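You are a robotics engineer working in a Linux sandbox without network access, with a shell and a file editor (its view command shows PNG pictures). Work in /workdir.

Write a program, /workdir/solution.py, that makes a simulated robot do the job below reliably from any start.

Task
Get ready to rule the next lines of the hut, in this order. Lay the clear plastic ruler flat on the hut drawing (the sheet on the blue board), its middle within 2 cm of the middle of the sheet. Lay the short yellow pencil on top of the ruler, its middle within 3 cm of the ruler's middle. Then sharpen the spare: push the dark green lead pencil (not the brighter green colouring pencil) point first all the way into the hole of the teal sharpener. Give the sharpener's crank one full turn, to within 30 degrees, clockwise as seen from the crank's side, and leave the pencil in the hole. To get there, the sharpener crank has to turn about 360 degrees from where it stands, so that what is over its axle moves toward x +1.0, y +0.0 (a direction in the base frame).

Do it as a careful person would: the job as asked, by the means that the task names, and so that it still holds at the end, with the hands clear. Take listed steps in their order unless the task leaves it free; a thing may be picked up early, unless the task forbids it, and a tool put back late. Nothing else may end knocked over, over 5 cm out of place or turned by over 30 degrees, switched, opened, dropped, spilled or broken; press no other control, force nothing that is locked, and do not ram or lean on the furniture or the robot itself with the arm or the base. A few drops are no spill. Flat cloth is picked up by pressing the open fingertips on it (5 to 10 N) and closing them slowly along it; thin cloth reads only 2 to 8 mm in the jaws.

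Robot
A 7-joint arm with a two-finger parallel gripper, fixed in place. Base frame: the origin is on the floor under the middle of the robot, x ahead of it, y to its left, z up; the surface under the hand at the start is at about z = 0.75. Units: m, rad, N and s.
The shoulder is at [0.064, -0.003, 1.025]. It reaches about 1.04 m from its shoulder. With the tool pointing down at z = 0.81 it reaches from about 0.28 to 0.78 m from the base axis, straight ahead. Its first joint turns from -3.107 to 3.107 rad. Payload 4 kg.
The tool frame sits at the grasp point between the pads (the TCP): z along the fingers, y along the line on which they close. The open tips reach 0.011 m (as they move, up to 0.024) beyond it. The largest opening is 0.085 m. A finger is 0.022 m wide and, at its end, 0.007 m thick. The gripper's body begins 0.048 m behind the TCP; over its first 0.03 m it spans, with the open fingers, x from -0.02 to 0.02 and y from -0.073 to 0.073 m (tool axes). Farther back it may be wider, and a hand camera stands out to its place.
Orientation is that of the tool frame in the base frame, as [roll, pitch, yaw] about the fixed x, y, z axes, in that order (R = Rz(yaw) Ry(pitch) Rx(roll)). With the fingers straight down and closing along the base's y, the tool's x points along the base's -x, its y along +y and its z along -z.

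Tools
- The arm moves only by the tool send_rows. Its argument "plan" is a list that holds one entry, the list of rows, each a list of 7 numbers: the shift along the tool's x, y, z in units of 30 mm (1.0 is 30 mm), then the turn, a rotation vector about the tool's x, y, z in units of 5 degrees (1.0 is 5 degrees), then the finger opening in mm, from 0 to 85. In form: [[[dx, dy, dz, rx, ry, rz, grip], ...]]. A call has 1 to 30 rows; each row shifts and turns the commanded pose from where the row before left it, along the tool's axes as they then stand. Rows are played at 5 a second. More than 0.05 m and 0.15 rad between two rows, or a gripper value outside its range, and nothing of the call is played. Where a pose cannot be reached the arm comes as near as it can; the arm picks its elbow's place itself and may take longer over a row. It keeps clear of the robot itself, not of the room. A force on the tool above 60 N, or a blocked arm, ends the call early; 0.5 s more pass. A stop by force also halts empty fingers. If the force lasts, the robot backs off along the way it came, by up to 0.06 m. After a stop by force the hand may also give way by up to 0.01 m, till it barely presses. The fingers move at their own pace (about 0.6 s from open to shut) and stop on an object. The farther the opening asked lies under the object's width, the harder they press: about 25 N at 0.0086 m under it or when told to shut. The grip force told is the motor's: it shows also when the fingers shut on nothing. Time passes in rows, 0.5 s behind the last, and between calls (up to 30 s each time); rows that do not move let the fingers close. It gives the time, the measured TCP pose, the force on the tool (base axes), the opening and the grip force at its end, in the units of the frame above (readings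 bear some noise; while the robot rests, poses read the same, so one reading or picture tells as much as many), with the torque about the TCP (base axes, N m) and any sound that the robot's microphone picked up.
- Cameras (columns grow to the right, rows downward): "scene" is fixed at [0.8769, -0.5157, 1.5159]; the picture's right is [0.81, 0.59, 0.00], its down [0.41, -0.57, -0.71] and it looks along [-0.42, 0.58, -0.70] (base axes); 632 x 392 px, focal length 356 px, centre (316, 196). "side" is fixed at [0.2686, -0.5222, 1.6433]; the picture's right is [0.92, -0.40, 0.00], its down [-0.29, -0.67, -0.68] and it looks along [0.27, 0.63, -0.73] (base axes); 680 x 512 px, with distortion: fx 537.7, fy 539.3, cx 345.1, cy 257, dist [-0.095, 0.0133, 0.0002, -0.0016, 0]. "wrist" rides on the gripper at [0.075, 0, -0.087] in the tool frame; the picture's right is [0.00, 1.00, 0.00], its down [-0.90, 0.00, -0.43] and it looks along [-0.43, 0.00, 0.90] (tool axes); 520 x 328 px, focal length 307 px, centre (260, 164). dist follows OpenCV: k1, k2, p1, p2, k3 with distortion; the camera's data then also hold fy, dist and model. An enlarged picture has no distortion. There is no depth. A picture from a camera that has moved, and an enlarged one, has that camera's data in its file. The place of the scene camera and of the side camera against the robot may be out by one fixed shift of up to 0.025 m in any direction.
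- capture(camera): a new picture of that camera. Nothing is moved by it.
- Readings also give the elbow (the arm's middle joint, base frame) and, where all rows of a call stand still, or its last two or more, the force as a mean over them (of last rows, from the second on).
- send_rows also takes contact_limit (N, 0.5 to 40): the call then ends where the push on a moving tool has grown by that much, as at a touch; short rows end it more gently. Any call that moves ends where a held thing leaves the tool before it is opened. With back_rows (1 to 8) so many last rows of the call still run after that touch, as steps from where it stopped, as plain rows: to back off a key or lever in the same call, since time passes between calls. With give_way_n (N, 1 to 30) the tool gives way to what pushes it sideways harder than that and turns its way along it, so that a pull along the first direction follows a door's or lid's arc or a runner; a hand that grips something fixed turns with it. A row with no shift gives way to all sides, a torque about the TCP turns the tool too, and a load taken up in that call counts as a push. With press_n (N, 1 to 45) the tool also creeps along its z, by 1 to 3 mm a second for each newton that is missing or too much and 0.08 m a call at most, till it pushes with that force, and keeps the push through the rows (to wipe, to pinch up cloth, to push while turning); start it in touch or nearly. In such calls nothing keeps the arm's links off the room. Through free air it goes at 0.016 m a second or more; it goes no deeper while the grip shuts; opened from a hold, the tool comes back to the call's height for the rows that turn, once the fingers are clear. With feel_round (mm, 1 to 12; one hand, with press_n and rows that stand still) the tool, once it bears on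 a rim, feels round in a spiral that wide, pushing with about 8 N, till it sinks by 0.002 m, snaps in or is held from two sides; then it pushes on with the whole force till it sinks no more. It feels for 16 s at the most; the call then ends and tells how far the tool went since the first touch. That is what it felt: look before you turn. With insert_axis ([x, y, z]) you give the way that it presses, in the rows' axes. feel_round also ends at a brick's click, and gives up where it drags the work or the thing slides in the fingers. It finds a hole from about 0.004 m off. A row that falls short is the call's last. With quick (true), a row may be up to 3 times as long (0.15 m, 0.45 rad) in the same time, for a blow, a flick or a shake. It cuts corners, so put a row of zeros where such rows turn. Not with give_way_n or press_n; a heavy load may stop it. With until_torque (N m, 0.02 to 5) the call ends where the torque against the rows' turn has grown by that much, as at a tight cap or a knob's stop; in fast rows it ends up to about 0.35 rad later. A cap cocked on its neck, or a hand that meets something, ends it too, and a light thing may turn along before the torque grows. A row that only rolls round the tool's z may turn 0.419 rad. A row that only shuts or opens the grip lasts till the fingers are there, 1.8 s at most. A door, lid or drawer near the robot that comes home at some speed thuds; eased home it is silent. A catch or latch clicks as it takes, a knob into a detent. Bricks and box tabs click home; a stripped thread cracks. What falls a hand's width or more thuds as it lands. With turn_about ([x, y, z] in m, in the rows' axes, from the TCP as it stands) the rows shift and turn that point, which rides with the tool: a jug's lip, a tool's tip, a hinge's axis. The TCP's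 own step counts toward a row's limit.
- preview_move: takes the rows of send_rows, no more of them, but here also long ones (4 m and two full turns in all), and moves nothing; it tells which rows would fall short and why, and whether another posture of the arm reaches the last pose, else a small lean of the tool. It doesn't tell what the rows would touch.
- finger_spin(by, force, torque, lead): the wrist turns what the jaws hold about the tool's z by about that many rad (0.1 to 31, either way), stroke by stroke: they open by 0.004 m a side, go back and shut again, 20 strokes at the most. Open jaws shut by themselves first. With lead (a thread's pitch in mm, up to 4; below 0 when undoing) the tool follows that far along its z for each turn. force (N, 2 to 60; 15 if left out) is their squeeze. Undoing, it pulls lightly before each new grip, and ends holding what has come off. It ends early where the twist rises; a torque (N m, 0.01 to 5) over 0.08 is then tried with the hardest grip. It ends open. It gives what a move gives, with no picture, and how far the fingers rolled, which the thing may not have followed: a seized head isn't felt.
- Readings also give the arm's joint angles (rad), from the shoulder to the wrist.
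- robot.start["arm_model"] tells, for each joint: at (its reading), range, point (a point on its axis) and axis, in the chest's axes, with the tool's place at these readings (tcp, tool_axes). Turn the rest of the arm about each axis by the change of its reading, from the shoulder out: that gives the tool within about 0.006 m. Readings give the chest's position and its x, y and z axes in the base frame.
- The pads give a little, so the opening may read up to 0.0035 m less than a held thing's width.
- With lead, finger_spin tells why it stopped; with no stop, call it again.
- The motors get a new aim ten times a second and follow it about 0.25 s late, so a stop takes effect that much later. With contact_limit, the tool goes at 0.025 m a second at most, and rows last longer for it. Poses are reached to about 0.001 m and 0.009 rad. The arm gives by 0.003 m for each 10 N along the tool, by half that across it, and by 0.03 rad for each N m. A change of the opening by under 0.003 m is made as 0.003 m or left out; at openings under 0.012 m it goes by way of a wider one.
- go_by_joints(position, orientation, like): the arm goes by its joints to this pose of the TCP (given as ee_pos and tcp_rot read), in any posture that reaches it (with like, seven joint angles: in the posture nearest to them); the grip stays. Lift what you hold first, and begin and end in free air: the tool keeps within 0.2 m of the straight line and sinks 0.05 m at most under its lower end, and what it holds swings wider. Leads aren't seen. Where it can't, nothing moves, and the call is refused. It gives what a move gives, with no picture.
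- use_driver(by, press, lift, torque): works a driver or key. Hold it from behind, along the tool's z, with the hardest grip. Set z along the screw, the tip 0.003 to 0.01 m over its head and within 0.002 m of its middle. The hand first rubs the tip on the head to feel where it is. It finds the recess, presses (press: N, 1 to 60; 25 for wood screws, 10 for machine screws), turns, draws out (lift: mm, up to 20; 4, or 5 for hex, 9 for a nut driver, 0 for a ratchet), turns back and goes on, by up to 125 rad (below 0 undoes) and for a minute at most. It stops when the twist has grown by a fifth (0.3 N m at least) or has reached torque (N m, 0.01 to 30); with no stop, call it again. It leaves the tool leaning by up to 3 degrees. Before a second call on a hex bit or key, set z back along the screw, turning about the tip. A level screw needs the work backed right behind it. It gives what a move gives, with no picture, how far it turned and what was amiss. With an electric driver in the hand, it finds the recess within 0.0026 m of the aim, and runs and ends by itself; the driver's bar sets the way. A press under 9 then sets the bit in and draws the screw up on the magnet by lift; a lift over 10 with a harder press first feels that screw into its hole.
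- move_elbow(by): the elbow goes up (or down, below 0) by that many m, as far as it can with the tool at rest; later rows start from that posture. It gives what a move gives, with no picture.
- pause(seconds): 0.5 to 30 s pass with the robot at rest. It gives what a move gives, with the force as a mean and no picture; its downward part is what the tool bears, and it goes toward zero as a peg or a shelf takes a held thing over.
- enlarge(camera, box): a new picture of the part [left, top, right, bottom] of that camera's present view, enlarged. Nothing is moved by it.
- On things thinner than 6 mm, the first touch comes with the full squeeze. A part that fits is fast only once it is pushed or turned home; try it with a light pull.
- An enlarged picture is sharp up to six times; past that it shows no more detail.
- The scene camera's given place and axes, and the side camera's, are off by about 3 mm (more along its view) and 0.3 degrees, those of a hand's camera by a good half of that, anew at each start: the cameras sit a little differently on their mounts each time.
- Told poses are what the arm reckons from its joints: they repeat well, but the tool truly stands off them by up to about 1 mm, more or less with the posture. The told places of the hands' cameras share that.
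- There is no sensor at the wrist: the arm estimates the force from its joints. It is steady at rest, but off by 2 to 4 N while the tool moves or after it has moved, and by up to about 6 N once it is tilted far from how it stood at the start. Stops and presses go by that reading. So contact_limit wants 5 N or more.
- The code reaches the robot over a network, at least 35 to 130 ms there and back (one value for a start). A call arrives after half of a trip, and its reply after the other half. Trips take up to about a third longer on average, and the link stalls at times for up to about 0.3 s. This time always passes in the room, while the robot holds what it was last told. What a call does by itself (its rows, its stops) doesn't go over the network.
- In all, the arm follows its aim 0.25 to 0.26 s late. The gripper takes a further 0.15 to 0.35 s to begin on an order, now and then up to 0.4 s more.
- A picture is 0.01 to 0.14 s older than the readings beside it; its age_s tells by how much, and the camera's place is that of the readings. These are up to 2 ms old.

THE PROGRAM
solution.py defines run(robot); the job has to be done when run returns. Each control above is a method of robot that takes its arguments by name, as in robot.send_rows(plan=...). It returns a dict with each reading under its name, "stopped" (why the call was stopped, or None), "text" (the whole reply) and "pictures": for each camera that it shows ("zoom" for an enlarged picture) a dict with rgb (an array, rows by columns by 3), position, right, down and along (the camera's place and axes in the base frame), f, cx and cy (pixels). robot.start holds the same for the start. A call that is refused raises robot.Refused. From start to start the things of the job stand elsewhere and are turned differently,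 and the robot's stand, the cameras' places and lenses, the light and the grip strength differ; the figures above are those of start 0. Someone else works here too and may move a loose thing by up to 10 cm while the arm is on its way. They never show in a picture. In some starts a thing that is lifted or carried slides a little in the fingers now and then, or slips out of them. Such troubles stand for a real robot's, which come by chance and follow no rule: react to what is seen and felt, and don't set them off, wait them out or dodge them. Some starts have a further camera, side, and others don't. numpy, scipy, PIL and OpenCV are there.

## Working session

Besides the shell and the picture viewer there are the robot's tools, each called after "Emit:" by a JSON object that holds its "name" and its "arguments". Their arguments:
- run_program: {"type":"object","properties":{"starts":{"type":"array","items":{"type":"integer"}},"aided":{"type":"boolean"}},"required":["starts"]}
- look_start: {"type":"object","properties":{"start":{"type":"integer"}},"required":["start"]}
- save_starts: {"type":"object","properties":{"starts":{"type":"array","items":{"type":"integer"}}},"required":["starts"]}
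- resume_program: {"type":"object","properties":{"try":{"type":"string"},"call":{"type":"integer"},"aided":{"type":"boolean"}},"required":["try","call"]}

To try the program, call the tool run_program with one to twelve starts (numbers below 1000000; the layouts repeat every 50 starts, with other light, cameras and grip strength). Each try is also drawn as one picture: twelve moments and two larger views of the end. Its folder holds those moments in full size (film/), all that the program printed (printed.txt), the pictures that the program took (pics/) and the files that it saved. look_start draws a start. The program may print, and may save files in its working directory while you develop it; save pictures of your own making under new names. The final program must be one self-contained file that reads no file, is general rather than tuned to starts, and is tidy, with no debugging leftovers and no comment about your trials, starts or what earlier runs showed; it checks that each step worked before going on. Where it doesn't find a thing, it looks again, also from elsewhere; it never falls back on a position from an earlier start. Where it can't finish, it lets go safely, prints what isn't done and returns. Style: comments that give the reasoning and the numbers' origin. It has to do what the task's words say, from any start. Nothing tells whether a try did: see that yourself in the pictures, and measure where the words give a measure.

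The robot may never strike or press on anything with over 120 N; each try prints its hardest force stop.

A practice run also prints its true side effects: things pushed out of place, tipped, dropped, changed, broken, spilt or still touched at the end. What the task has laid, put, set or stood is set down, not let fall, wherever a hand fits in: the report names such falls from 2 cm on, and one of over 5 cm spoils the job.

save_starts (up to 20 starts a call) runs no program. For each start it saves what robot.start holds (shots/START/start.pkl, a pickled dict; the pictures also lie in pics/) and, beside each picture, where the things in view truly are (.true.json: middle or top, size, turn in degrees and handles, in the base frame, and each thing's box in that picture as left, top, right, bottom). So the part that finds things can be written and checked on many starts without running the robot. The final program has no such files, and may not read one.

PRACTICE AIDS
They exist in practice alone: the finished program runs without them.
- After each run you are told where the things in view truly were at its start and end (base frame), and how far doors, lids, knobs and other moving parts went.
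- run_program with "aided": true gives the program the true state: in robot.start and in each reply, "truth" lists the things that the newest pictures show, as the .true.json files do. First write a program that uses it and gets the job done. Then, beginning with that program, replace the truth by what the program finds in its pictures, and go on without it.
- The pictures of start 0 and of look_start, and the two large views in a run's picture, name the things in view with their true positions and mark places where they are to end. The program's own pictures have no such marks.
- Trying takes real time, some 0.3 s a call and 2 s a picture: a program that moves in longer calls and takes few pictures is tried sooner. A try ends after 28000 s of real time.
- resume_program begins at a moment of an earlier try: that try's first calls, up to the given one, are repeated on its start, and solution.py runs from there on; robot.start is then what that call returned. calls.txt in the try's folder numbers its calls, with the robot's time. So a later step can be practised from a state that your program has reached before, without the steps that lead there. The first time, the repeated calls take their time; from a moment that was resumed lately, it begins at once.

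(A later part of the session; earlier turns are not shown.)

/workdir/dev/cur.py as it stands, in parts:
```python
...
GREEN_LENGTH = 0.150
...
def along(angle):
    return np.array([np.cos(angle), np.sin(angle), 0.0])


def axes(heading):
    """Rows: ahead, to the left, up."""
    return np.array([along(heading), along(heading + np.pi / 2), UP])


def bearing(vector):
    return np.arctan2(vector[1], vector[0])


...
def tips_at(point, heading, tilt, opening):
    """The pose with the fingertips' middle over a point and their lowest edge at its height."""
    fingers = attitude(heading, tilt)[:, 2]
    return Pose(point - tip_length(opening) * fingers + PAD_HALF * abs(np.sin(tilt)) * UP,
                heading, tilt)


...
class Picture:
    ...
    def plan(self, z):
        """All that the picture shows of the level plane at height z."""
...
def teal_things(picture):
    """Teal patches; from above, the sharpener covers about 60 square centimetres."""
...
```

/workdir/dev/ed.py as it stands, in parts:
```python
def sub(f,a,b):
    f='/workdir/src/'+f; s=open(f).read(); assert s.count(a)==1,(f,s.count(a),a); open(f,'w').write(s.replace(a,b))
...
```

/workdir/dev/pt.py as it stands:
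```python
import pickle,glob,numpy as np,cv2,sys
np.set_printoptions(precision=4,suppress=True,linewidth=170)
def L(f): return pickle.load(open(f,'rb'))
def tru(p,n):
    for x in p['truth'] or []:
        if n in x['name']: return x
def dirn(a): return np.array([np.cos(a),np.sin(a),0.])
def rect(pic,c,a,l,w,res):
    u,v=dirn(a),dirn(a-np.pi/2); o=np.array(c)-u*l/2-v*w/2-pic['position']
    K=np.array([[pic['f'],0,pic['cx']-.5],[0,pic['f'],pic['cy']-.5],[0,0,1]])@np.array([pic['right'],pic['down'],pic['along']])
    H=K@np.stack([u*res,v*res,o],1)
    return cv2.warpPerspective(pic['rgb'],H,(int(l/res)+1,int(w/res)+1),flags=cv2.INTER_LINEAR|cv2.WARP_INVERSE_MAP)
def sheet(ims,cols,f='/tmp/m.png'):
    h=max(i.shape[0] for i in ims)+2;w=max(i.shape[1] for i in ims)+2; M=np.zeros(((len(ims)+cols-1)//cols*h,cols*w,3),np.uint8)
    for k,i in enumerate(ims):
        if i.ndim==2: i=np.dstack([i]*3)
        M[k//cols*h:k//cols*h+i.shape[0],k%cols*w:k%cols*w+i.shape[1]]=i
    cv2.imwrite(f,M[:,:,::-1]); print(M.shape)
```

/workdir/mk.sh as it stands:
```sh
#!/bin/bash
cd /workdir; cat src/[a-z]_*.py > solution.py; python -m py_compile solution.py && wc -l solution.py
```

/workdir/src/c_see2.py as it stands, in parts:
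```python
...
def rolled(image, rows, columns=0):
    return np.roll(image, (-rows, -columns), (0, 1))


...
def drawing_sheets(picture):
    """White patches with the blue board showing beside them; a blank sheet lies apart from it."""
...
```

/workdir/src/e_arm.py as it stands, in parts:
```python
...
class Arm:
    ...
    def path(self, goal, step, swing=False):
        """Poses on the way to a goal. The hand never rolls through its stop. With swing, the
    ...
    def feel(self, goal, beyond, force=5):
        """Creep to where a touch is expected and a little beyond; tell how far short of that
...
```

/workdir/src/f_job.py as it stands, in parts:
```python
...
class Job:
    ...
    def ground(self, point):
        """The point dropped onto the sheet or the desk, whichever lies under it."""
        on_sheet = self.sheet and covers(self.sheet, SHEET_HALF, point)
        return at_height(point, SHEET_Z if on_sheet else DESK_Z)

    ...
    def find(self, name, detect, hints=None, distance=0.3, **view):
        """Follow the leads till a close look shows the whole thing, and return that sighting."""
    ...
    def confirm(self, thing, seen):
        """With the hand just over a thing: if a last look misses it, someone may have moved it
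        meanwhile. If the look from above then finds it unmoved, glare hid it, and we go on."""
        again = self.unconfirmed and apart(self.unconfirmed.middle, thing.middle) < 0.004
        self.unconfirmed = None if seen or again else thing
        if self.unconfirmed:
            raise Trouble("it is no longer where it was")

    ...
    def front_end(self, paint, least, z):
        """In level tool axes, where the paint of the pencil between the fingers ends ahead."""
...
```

```bash
cd /workdir; sed -n 331,605p src/f_job.py; cat src/z_spy.py
```

```text
        place, swept = room_to_turn(ruler, self.edge, clutter)
        if abs(skew) > radians(30 if swept else 18):
            self.slide_ruler(ruler, place, -skew)
        else:
            self.slide_ruler(ruler, next_leg(ruler, self.edge, self.sheet, clutter))
        return False

    def obstacles(self):
        """The outlines on the desk. Those at its edge can't be told from the edge itself, so the
        pencils, which may lie there, are put in as well."""
        points = [self.clutter[offset_from(self.edge, self.clutter)[:, 0] > 0.01]]
        for pencils, length in ((yellow_pencils, 0.09), (green_pencils, GREEN_LENGTH)):
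            seen = [pencil for picture in self.overview
                    for pencil in pencils(picture, DESK_Z + PENCIL_RADIUS)]
            points += [strip(pencil.middle, pencil.heading, -length / 2, length / 2, aside)
                       for pencil in self.on_desk(seen)[:1] for aside in (-0.004, 0.004)]
        return np.vstack(points)

    def slide_ruler(self, ruler, target, turn=0.0):
        """Press on it with the fingertips and draw it along. It runs straightest when pressed
        near its middle, but the fingers must stay well over the desk, or it would tip. It
        turns only when pressed at an end, and then by 60 % of what the hand turns."""
        arm, opening = self.arm, 0.008
        # The ruler lags behind the fingers by 7 % of the way and 3 mm.
        shift = (target - ruler.middle) * (1.07 + 0.003 / max(apart(target, ruler.middle), 0.01))
        depth = min(offset_from(self.edge, point)[0] for point in (ruler.middle, target))
        ahead = RULER_GRIP_BACK if turn else np.clip(0.07 - depth, 0.015, 0.045)
        turned = ruler.heading + np.clip(turn / 0.6, -0.8, 0.8)
        top = ruler.middle + RULER_THICK / 2 * UP
        options = ((tips_at(top + ahead * along(ruler.heading), ruler.heading, tilt, opening),
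                    tips_at(top + shift + ahead * along(turned), turned, tilt, opening))
                   for tilt in tilts(0, -24, 30))
        press, end = first(((press, end) for press, end in options
                            if in_reach(press, raised(press, 0.05), end)), "the ruler")
        arm.grip = opening
        self.fly(raised(press, 0.05))
        arm.move(raised(press, 0.012), within=0.002)
        if not turn:
            self.confirm(ruler, far_end_shows(arm.picture(), ruler))
        if arm.feel(press, 0.004) > 0.003:
            self.propped = True
            raise Trouble("the ruler does not lie flat")
        arm.stay(opening, 2, press_n=7)
        arm.play(arm.path(raised(end, (arm.at - press.at)[2]), 0.01), press_n=7)
        arm.rise(0.03, 0.01)
        self.last["ruler"] = target

    def carry_ruler(self, ruler, take, lay, slack):
        """Slack: how much too early the fingers may meet something on their way down."""
        arm = self.arm
        arm.grip = RULER_OPENING
        self.fly(raised(take, 0.06))
        arm.move(raised(take, 0.02), within=0.001)
        self.confirm(ruler, sides_show(arm.picture(WHOLE_FRAME), ruler))
        if arm.feel(take, 0) > slack:
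            raise Trouble("the fingers do not get down beside the ruler")
        arm.grasp(2 * RULER_HALF[1])
        # 4 cm up clears the board and what lies about, even if the far end should sag.
        arm.rise(0.04, 0.007)
        over = lay._replace(at=at_height(lay.at, arm.at[2]))
        # It comes in over the sheet's long edge: should it fall, its end then still sticks out
        # beside the paper, on all but the last 4 cm, and can be taken again.
        inward = along(short_way(self.sheet))
        if (over.at - arm.at) @ inward > 0.1:
            arm.move(over._replace(at=over.at - 0.1 * inward), 0.025, within=0.01, swing=True)
        arm.move(over, 0.025)
        arm.set_down(lay)
        self.last["ruler"] = self.sheet.middle

    # ------------------------------------------------------------------------ pencils

    def front_end(self, paint, least, z):
        """In level tool axes, where the paint of the pencil between the fingers ends ahead."""
        hand = Sighting(self.arm.at, self.arm.pose.heading, 0)
        ends = [offset_from(hand, middle) + [length / 2, 0] for middle, heading, length, _
                in painted_sticks(self.arm.picture(WHOLE_FRAME), z, paint, least)
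                if abs(wrap(heading - hand.heading, np.pi)) < radians(6)]
        return max((end for end in ends if abs(end[1]) < 0.005), key=lambda end: end[0],
                   default=np.full(2, np.nan))

    def take_pencil(self, pencil, take, paint, least, painted_ahead):
        """The fingertips close right on the ground, which takes them down to the pencil's
        underside; any higher, and it may squirt out below the pads."""
        arm = self.arm
        arm.grip = 0.04
        self.fly(raised(take, 0.06))
        arm.move(raised(take, 0.02), within=0.001)
        end = pencil.middle + painted_ahead * along(take.heading)
        expected = (end - arm.at) @ along(take.heading)
        self.confirm(pencil, abs(self.front_end(paint, least, pencil.middle[2])[0] - expected) < 0.012)
        arm.stay(0.017)  # narrow enough to fit between the pencil and the board
        arm.move(raised(take, 0.01), 0.005, within=0.001)
        if arm.feel(take, 0.004) > 0.0035:
            raise Trouble("a finger came down on something")
        arm.grasp(0.0075)

    def lay_yellow(self):
        arm, ruler = self.arm, self.ruler
        pencil = self.find_pencil("yellow pencil", yellow_pencils)
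        # Both its ends over the ruler, and its middle 1 cm nearer than the 3 cm asked.
        if (covers(ruler, [0.02, RULER_HALF[1] - 0.004], pencil.middle)
                and abs(wrap(pencil.heading - ruler.heading, np.pi)) < radians(15)):
            return True
        top = at_height(ruler.middle, SHEET_Z + RULER_THICK)
        options = ((tips_at(self.ground(pencil.middle), pencil.heading + a, tilt, 0.008),
                    tips_at(top, ruler.heading + b, tilt, 0.008))
                   for tilt in tilts(0, -20, 44) for a, b in product((0, np.pi), (0, np.pi)))
        take, lay = first(((take, lay) for take, lay in options
                           if in_reach(take, raised(take, 0.06), lay, raised(lay, 0.025))),
                          "the yellow pencil")
        self.take_pencil(pencil, take, yellow_paint, 0.13, YELLOW_PAINT / 2)
        high = lay.at[2] + 0.02
        arm.rise(high - arm.at[2], 0.007)
        arm.move(lay._replace(at=at_height(lay.at, high)), 0.025, swing=True)
        arm.set_down(lay)
        self.last["yellow pencil"] = ruler.middle
        return False

    def in_line(self, outside, heading, tilt):
        """The pose that holds the green pencil by its middle on the hole's axis, with its point
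        so far outside the disc. The fingertips are level with the pencil's underside."""
        middle = self.sharpener.middle + (outside + GREEN_LENGTH / 2) * along(self.sharpener.heading)
        return tips_at(middle - PENCIL_RADIUS * UP, heading, tilt, 0.008)

    def green_outside(self):
        """How far the point of the pencil in the hole is outside the disc; None if it is empty."""
        out = along(self.sharpener.heading)
        picture = self.look(self.sharpener.middle + 0.06 * out, 0.26)
        # The rim of the teal body would pass for more green paint.
        grown = (SHARPENER_BODY + [0.008, 0, 0]) * [1, 1.2, 1]
        picture.fill(picture.clear, self.sharpener.middle + grown @ axes(self.sharpener.heading), 0)
        for middle, heading, length, _ in painted_sticks(picture, HOLE_Z, green_paint, 0.2):
            ahead, aside = offset_from(self.sharpener, middle)
            askew = abs(wrap(heading - self.sharpener.heading, np.pi))
            if abs(aside) < 0.008 and askew < radians(8) and 0.08 < ahead + length / 2 < 0.15:
                return ahead + length / 2 - GREEN_LENGTH
        return None

    def insert_green(self):
        outside = self.green_outside()
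        if outside is None:
            self.bring_green()
        elif outside < 0.005 - HOLE_DEPTH:
            return True
        else:
            hold = self.in_line(outside, self.sharpener.heading + np.pi, 0)
            self.arm.grip = 0.025
            self.fly(raised(hold, 0.08))
            self.arm.move(hold, 0.01, within=0.001)
            self.arm.grasp(0.0075)
            self.arm.feel(self.in_line(-HOLE_DEPTH, hold.heading, 0), 0.008, force=8)
        self.arm.release()
        self.arm.rise(0.06)
        return False

    def bring_green(self):
        """Take the green pencil and push it home; it is still in the fingers afterwards."""
        if self.sharpener.doubt > 1:
            self.measure_sharpener()
        arm, inward = self.arm, self.sharpener.heading + np.pi
        pencil = self.find_pencil("green pencil", green_pencils)
        # The hand may face either end, whichever way its roll allows.
        options = ((tips_at(self.ground(pencil.middle), pencil.heading + back, tilt, 0.008), back)
                   for tilt in tilts(0, -20, 40) for back in (0, np.pi))
        take, back = first(((take, back) for take, back in options if in_reach(
            take, raised(take, 0.06), self.in_line(0.03, inward + back, take.tilt),
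            raised(self.in_line(-HOLE_DEPTH, inward + back, take.tilt), 0.08))), "the green pencil")
        self.take_pencil(pencil, take, green_paint, 0.2,
                         GREEN_LENGTH / 2 if back else GREEN_PAINT - GREEN_LENGTH / 2)
        below = arm.at[2] - pencil.middle[2]
        taken = self.front_end(green_paint, 0.2, arm.at[2] - below)
        arm.rise(0.03, 0.007)
        ready, at_mouth, home = (self.in_line(outside, inward + back, take.tilt)
                                 for outside in (0.03, 0.012, -HOLE_DEPTH))
        low = ready._replace(at=at_height(ready.at, arm.at[2]))
        arm.move(low, 0.025, swing=True)
        arm.move(ready)
        arm.move(at_mouth, 0.01, within=0.0005)
        # A pencil that has slid or swung in the fingers no longer points where we reckon.
        if np.all(np.abs(self.front_end(green_paint, 0.2, arm.at[2] - below) - taken) < [0.008, 0.002]):
            if arm.feel(home, 0.008, force=8) < HOLE_DEPTH / 2:
                return
            self.sharpener = self.sharpener._replace(doubt=2)
        for pose in (ready, low):
            arm.move(pose, 0.01)
        arm.move(raised(take, 0.03), 0.025, swing=True)
        arm.set_down(take)
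        raise Trouble("the pencil does not go into the hole")

    # ------------------------------------------------------------------------ crank

    def turn_crank(self):
        """The upright fingers hold the handle and go round with it."""
        arm, sharpener = self.arm, self.sharpener
        middle = sharpener.middle - SHARPENER_MIDDLE_BACK * along(sharpener.heading)
        angle = crank_angle(self.look_at_end(middle, sharpener.heading + np.pi), sharpener)
        if self.crank_start is None:
            self.crank_start = angle
        # The picture gives the angle within a turn; the hand's way tells which turn it is.
        self.cranked += wrap(angle - self.crank_start - self.cranked)
        rest = 2 * np.pi - self.cranked
        if abs(rest) < radians(15):
            return True

        def holding(turned):
            # 12 mm above the handle's axis, the handle lies well up between the pads.
            at = crank_point(sharpener, angle + turned, HANDLE_BACK) + 0.012 * UP
            return Pose(at, sharpener.heading + np.pi, 0)

        arm.grip = 0.03
        self.fly(holding(0)._replace(at=at_height(holding(0).at, HOLE_Z + 0.11)))
        arm.move(raised(holding(0), 0.022), 0.015, within=0.001)
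        if arm.feel(holding(0), 0) > 0.003:
            raise Trouble("a finger came down on the crank")
        arm.grasp(HANDLE_WIDTH, 0.010)
        angles = np.linspace(0, rest, int(abs(rest) / radians(7.5)) + 2)[1:]
        before = self.cranked
        for index in range(0, len(angles), 8):
            part = angles[index:index + 8]
            arm.play([holding(turned) for turned in part])
            self.cranked = before + part[-1]
        arm.held_width = None
        arm.stay(0.03)
        arm.rise(HOLE_Z + 0.11 - arm.at[2])
        return False

    # ------------------------------------------------------------------------ all in order

    def let_go(self):
        """Put down whatever is in the fingers where it is, and get clear."""
        arm = self.arm
        if arm.held_width:
            arm.held_width = None
            tips = arm.at + tip_length(arm.opening) * arm.turn[:, 2]
            arm.feel(tips_at(self.ground(tips), arm.pose.heading, arm.pose.tilt, arm.opening), 0.004)
        if arm.at[2] < HOLE_Z + 0.1:
            arm.release()
            arm.rise(0.03 if self.sheet and self.under_lamp(arm.pose) else 0.06)

    def persist(self, step, name, setbacks=6):
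        """Repeat a step till a look shows it done; return None then, or else why it isn't."""
        reason = "it does not come right"
        for _ in range(3 * setbacks + 3):
            try:
                if step():
                    return None
            except (Trouble, self.arm.robot.Refused) as trouble:
                reason, setbacks = str(trouble), setbacks - 1
                if self.arm.at[2] < HOLE_Z + 0.05:
                    self.last[name] = self.arm.at
                self.let_go()
                if setbacks == 0:
                    break
        return reason


def run(robot):
    job = Job(robot)
    steps = [
        ("find the desk and the drawing", job.get_bearings, "sheet", 3),
        ("find the sharpener", job.measure_sharpener, "sharpener", 3),
        ("lay the ruler on the drawing", job.lay_ruler, "ruler", 7),
        ("lay the yellow pencil on the ruler", job.lay_yellow, "yellow pencil", 7),
        ("push the green pencil into the sharpener", job.insert_green, "green pencil", 7),
        ("turn the crank", job.turn_crank, "crank", 4),
        ("check the ruler", job.lay_ruler, "ruler", 3),
        ("check the yellow pencil", job.lay_yellow, "yellow pencil", 3),
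        ("check the green pencil", job.insert_green, "green pencil", 3),
    ]
    for index, (task, step, name, setbacks) in enumerate(steps):
        reason = job.persist(step, name, setbacks)
        if reason:
            print(f"Stopped: {reason}. Not done:", "; ".join(step[0] for step in steps[index:]))
            return
    print("Done.")


# ======== development wrapper
import pickle, time, functools
np.set_printoptions(precision=4,suppress=True,linewidth=200)
def log(*a):
    with open('log.txt','a') as f: print(*a,file=f)
class Spy:
    def __init__(s,robot):
        s.r=robot; s.start=robot.start; s.Refused=robot.Refused; s.n=0; s.truth={}; s.o=robot.start; s.see(robot.start)
    def see(s,o):
        for t in o.get('truth') or []:
            if 'pad' in t['name'] and 'top' in t or sum(x['name']==t['name'] for x in o['truth'])>1+('pad' in t['name']) or 'brush' in t['name']: continue
            n=t['name']; v=(t.get('centre',t.get('top')),t.get('yaw'),t.get('tilt'),t.get('angle',t.get('value')))
            if n in s.truth and s.truth[n][0]!=v:
                R=Rotation.from_euler('xyz',s.o['tcp_rot']).as_matrix()
                log('      >>',n[:14],v,'in tool',(R.T@(np.array(v[0])-s.o['ee_pos'])*1000).round(1))
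            s.truth[n]=(v,t)
    def __getattr__(s,name):
        def call(**k):
            s.n+=1
            try: o=getattr(s.r,name)(**k)
            except s.Refused as e: log('TROUBLE refused',name,e); raise
            if name=='enlarge':
                d=dict(o['pictures']['zoom']); d['ee']=(np.array(s.o['ee_pos']),Rotation.from_euler('xyz',s.o['tcp_rot']).as_matrix()); d['w']=s.o['width']; d['truth']=o.get('truth'); d['err']=JOB.arm.camera_error
                pickle.dump(d,open(f'p{s.n:03d}.pkl','wb')); log(f'  {s.n} pic')
            else:
                s.o=o
                log(f"  {s.n} {o['time_s']:.0f}s",name[:4],len(k['plan'][0]) if 'plan' in k else '',*[f'{a[:5]}={b}' for a,b in k.items() if a!='plan' and name=='send_rows'],np.array(o['ee_pos']),'F',np.round(o['contact_force']).astype(int),'w',round(o['width']*1000,1),'q',np.round(o['joint angles'],1),(o['stopped'] or '')[:60],*[x[:12] for x in o if 'reach' in x])
            s.see(o); return o
        return call
def traced(cls,name,show=None):
    f=getattr(cls,name)
    @functools.wraps(f)
    def g(self,*a,**k):
        if not show: log('*',name)
        r=f(self,*a,**k)
        if show: log('=',name,show(self,a,r))
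        return r
    setattr(cls,name,g)
def show_find(job,a,r):
    key={'ruler':'clear ruler','yellow pencil':'short yellow','green pencil':'green soft','sheet':'writing pad'}.get(a[0]); o=f'{a[0]} {r.middle} {np.degrees(r.heading):.1f} doubt {r.doubt:.2f}'
    for n,(v,t) in job.arm.robot.truth.items():
        if key and key in n: o+=f' err {(offset_from(r,np.array(v[0]))*1000).round(1)} {np.degrees(wrap(r.heading-radians(v[1] or 0),np.pi)):.1f}'
    return o
for n in ('get_bearings','survey','measure_sharpener','lay_ruler','slide_ruler','carry_ruler','lay_yellow','take_pencil','insert_green','turn_crank','let_go'): traced(Job,n)
traced(Job,'find',show_find); traced(Job,'front_end',lambda j,a,r:r*1000); traced(Job,'green_outside',lambda j,a,r:r); traced(Arm,'feel',lambda j,a,r:round(r*1000,1)); traced(Job,'confirm',lambda j,a,r:a[1])
traced(Job,'measure_sharpener',lambda j,a,r:(j.sharpener,j.arm.camera_error,j.edge)); traced(Job,'turn_crank',lambda j,a,r:np.degrees([j.crank_start,j.cranked]))
_mr=match_ruler
def match_ruler(*a):
    r=_mr(*a)
    if len(a[3])==1: log('= low ruler score',r)
    return r
def _ti(self,*a): log('TROUBLE',*a); Exception.__init__(self,*a)
Trouble.__init__=_ti
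_init=Job.__init__
def _i(self,robot):
    global JOB; JOB=self; _init(self,robot)
Job.__init__=_i
_run=run
def run(robot):
    try: _run(Spy(robot))
    except Exception:
        import traceback; log(traceback.format_exc()); raise
```

```bash
cd /workdir; cat src/[a-y]_*.py > /tmp/clean.py; awk 'length>100{print FILENAME": "FNR": "length": "$0}' src/[a-y]_*.py; python -m pyflakes /tmp/clean.py 2>&1 | head; python -m pycodestyle --max-line-length=100 /tmp/clean.py 2>&1 | head; cat br.py; cat dev/ed.py; cat dev/off.py; ls runs | tail -15
```

```text
src/c_see2.py: 50: 101:     unlike = np.maximum.reduce(cv2.split(cv2.absdiff(rolled(colour, aside), rolled(colour, -aside))))
src/c_see2.py: 133: 104:         ways.append(-(np.c_[dx[mask], dy[mask]] / steep[mask, None]) @ axes(bearing(plan.steps[0]))[:2])
src/f_job.py: 250: 101:         return self.find("sheet", lambda picture, _: drawing_sheets(picture), distance=0.52, wish=50)
src/f_job.py: 290: 102:         middle = self.find("sharpener", lambda picture, _: teal_things(picture), distance=0.34).middle
src/f_job.py: 420: 103:         self.confirm(pencil, abs(self.front_end(paint, least, pencil.middle[2])[0] - expected) < 0.012)
src/f_job.py: 452: 101:         middle = self.sharpener.middle + (outside + GREEN_LENGTH / 2) * along(self.sharpener.heading)
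src/f_job.py: 510: 104:         if np.all(np.abs(self.front_end(green_paint, 0.2, arm.at[2] - below) - taken) < [0.008, 0.002]):
src/f_job.py: 565: 101:             arm.feel(tips_at(self.ground(tips), arm.pose.heading, arm.pose.tilt, arm.opening), 0.004)
python3.13: No module named pyflakes
python3.13: No module named pycodestyle
"""compact story of runs"""
import sys,re
for r in sys.argv[1:]:
    out=[]; n='0'
    for l in open(r+'/log.txt'):
        m=re.match(r'  (\d+) ',l)
        if m: n=m[1]
        l=l.strip()
        if l.startswith('* '):
            k=l[2:]
            if k in('survey','slide_ruler','carry_ruler','shift_ruler','take_pencil','turn_crank','measure_sharpener'): out.append(k.split('_')[0])
        elif l.startswith('TROUBLE'): out.append(f'!!{n}:{l[8:40]}')
        elif l.startswith('= find'):
            m=re.search(r'= find (\w+).*doubt (\S+)(?: err \[(.*)\] (\S+))?',l); 
            e=[float(x) for x in m[3].split()] if m[3] else [0,0]
            bad=float(m[2])>0.8 or (m[1]!='sheet' and (abs(e[1])>2.5 or abs(e[0])>(8 if m[1]=='yellow' else 3.5)))
            out.append(m[1][:2]+(f'@{n}({m[2]} {e})' if bad else ''))
        elif l.startswith('= green_out'): out.append('out='+(f'{float(l.split()[-1])*1000:.0f}' if 'None' not in l else f'None@{n}'))
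        elif 'Traceback' in l: out.append('CRASH')
        elif m and re.search(r'stopped',l) and 'conta=' not in l: out.append(f'STOP{n}:'+l[l.index('stopped')+11:][:34])
        elif m and 'reach' in l: out.append(f'reach{n}')
    print(r[5:],' '.join(out))
def sub(f,a,b):
    f='/workdir/src/'+f; s=open(f).read(); assert s.count(a)==1,(f,s.count(a),a); open(f,'w').write(s.replace(a,b))
def between(f,a,b,new):
    f='/workdir/src/'+f; s=open(f).read(); i=s.index(a); j=s.index(b,i); open(f,'w').write(s[:i]+new+s[j:])
import glob,pickle,sys,os,numpy as np
np.set_printoptions(precision=4,suppress=True,linewidth=170)
exec(''.join(open(f).read() for f in sorted(glob.glob('/workdir/src/[a-y]_*.py'))))
from pt import sheet as montage
def LP(f,err=np.zeros(3)):
    d=pickle.load(open(f,'rb')); p=Picture(d,d['ee'][0],d['ee'][1],d['w'],np.array(err)); p.truth=d['truth']; p.im=d['rgb']; return p
def tru(p,n):
    for x in p.truth or []:
        if n in x['name']: return x
import re
def phases(run):
    """list of (phase, [picture files], lines)"""
    out=[]
    for l in open(f'{run}/log.txt'):
        if l.startswith('* '): out.append((l[2:].strip(),[],[]))
        elif out:
            m=re.match(r'\s+(\d+) pic',l)
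            if m: out[-1][1].append(f'{run}/p{int(m[1]):03d}.pkl')
            if l[0] in '=T': out[-1][2].append(l.strip())
    return out
def disc_truth(run):
    from lay import layout,get
    th=layout(int(run.split('start')[1])%50); ax=np.array(get(th,'crank')['axis'])
    return Sighting(np.array(get(th,'hole')['top'])+0.049*ax,bearing(ax),0)
036_start232
037_start202
037_start203
037_start206
037_start241
038_start300
038_start301
038_start302
038_start303
038_start304
038_start305
038_start306
038_start307
038_start308
038_start309
```

```bash
cd /workdir; cp -r src src_bak_038; cat > /tmp/e1.py <<'EOF'
import sys; sys.path.insert(0,'/workdir/dev')
from ed import *
sub('c_see2.py',"""    unlike = np.maximum.reduce(cv2.split(cv2.absdiff(rolled(colour, aside), rolled(colour, -aside))))
""","""    change = cv2.absdiff(rolled(colour, aside), rolled(colour, -aside))
    unlike = np.maximum.reduce(cv2.split(change))
""")
sub('c_see2.py',"""        ways.append(-(np.c_[dx[mask], dy[mask]] / steep[mask, None]) @ axes(bearing(plan.steps[0]))[:2])
""","""        darker = -np.c_[dx[mask], dy[mask]] / steep[mask, None]
        ways.append(darker @ axes(bearing(plan.steps[0]))[:2])
""")
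sub('f_job.py',"""        return self.find("sheet", lambda picture, _: drawing_sheets(picture), distance=0.52, wish=50)
""","""        return self.find("sheet", lambda picture, _: drawing_sheets(picture),
                         distance=0.52, wish=50)
""")
sub('f_job.py',"""        middle = self.find("sharpener", lambda picture, _: teal_things(picture), distance=0.34).middle
""","""        middle = self.find("sharpener", lambda picture, _: teal_things(picture),
                           distance=0.34).middle
""")
sub('f_job.py',"""        self.confirm(pencil, abs(self.front_end(paint, least, pencil.middle[2])[0] - expected) < 0.012)
""","""        seen, _ = self.front_end(paint, least, pencil.middle[2])
        self.confirm(pencil, abs(seen - expected) < 0.012)
""")
sub('f_job.py',"""        middle = self.sharpener.middle + (outside + GREEN_LENGTH / 2) * along(self.sharpener.heading)
""","""        out = along(self.sharpener.heading)
        middle = self.sharpener.middle + (outside + GREEN_LENGTH / 2) * out
""")
sub('f_job.py',"""        if np.all(np.abs(self.front_end(green_paint, 0.2, arm.at[2] - below) - taken) < [0.008, 0.002]):
""","""        shifted = self.front_end(green_paint, 0.2, arm.at[2] - below) - taken
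        if np.all(np.abs(shifted) < [0.008, 0.002]):
""")
sub('f_job.py',"""            arm.feel(tips_at(self.ground(tips), arm.pose.heading, arm.pose.tilt, arm.opening), 0.004)
""","""            down = tips_at(self.ground(tips), arm.pose.heading, arm.pose.tilt, arm.opening)
            arm.feel(down, 0.004)
""")
EOF
python /tmp/e1.py; awk 'length>100{print FILENAME": "FNR": "length": "$0}' src/[a-y]_*.py; ./mk.sh
```

```text
1437 solution.py
```

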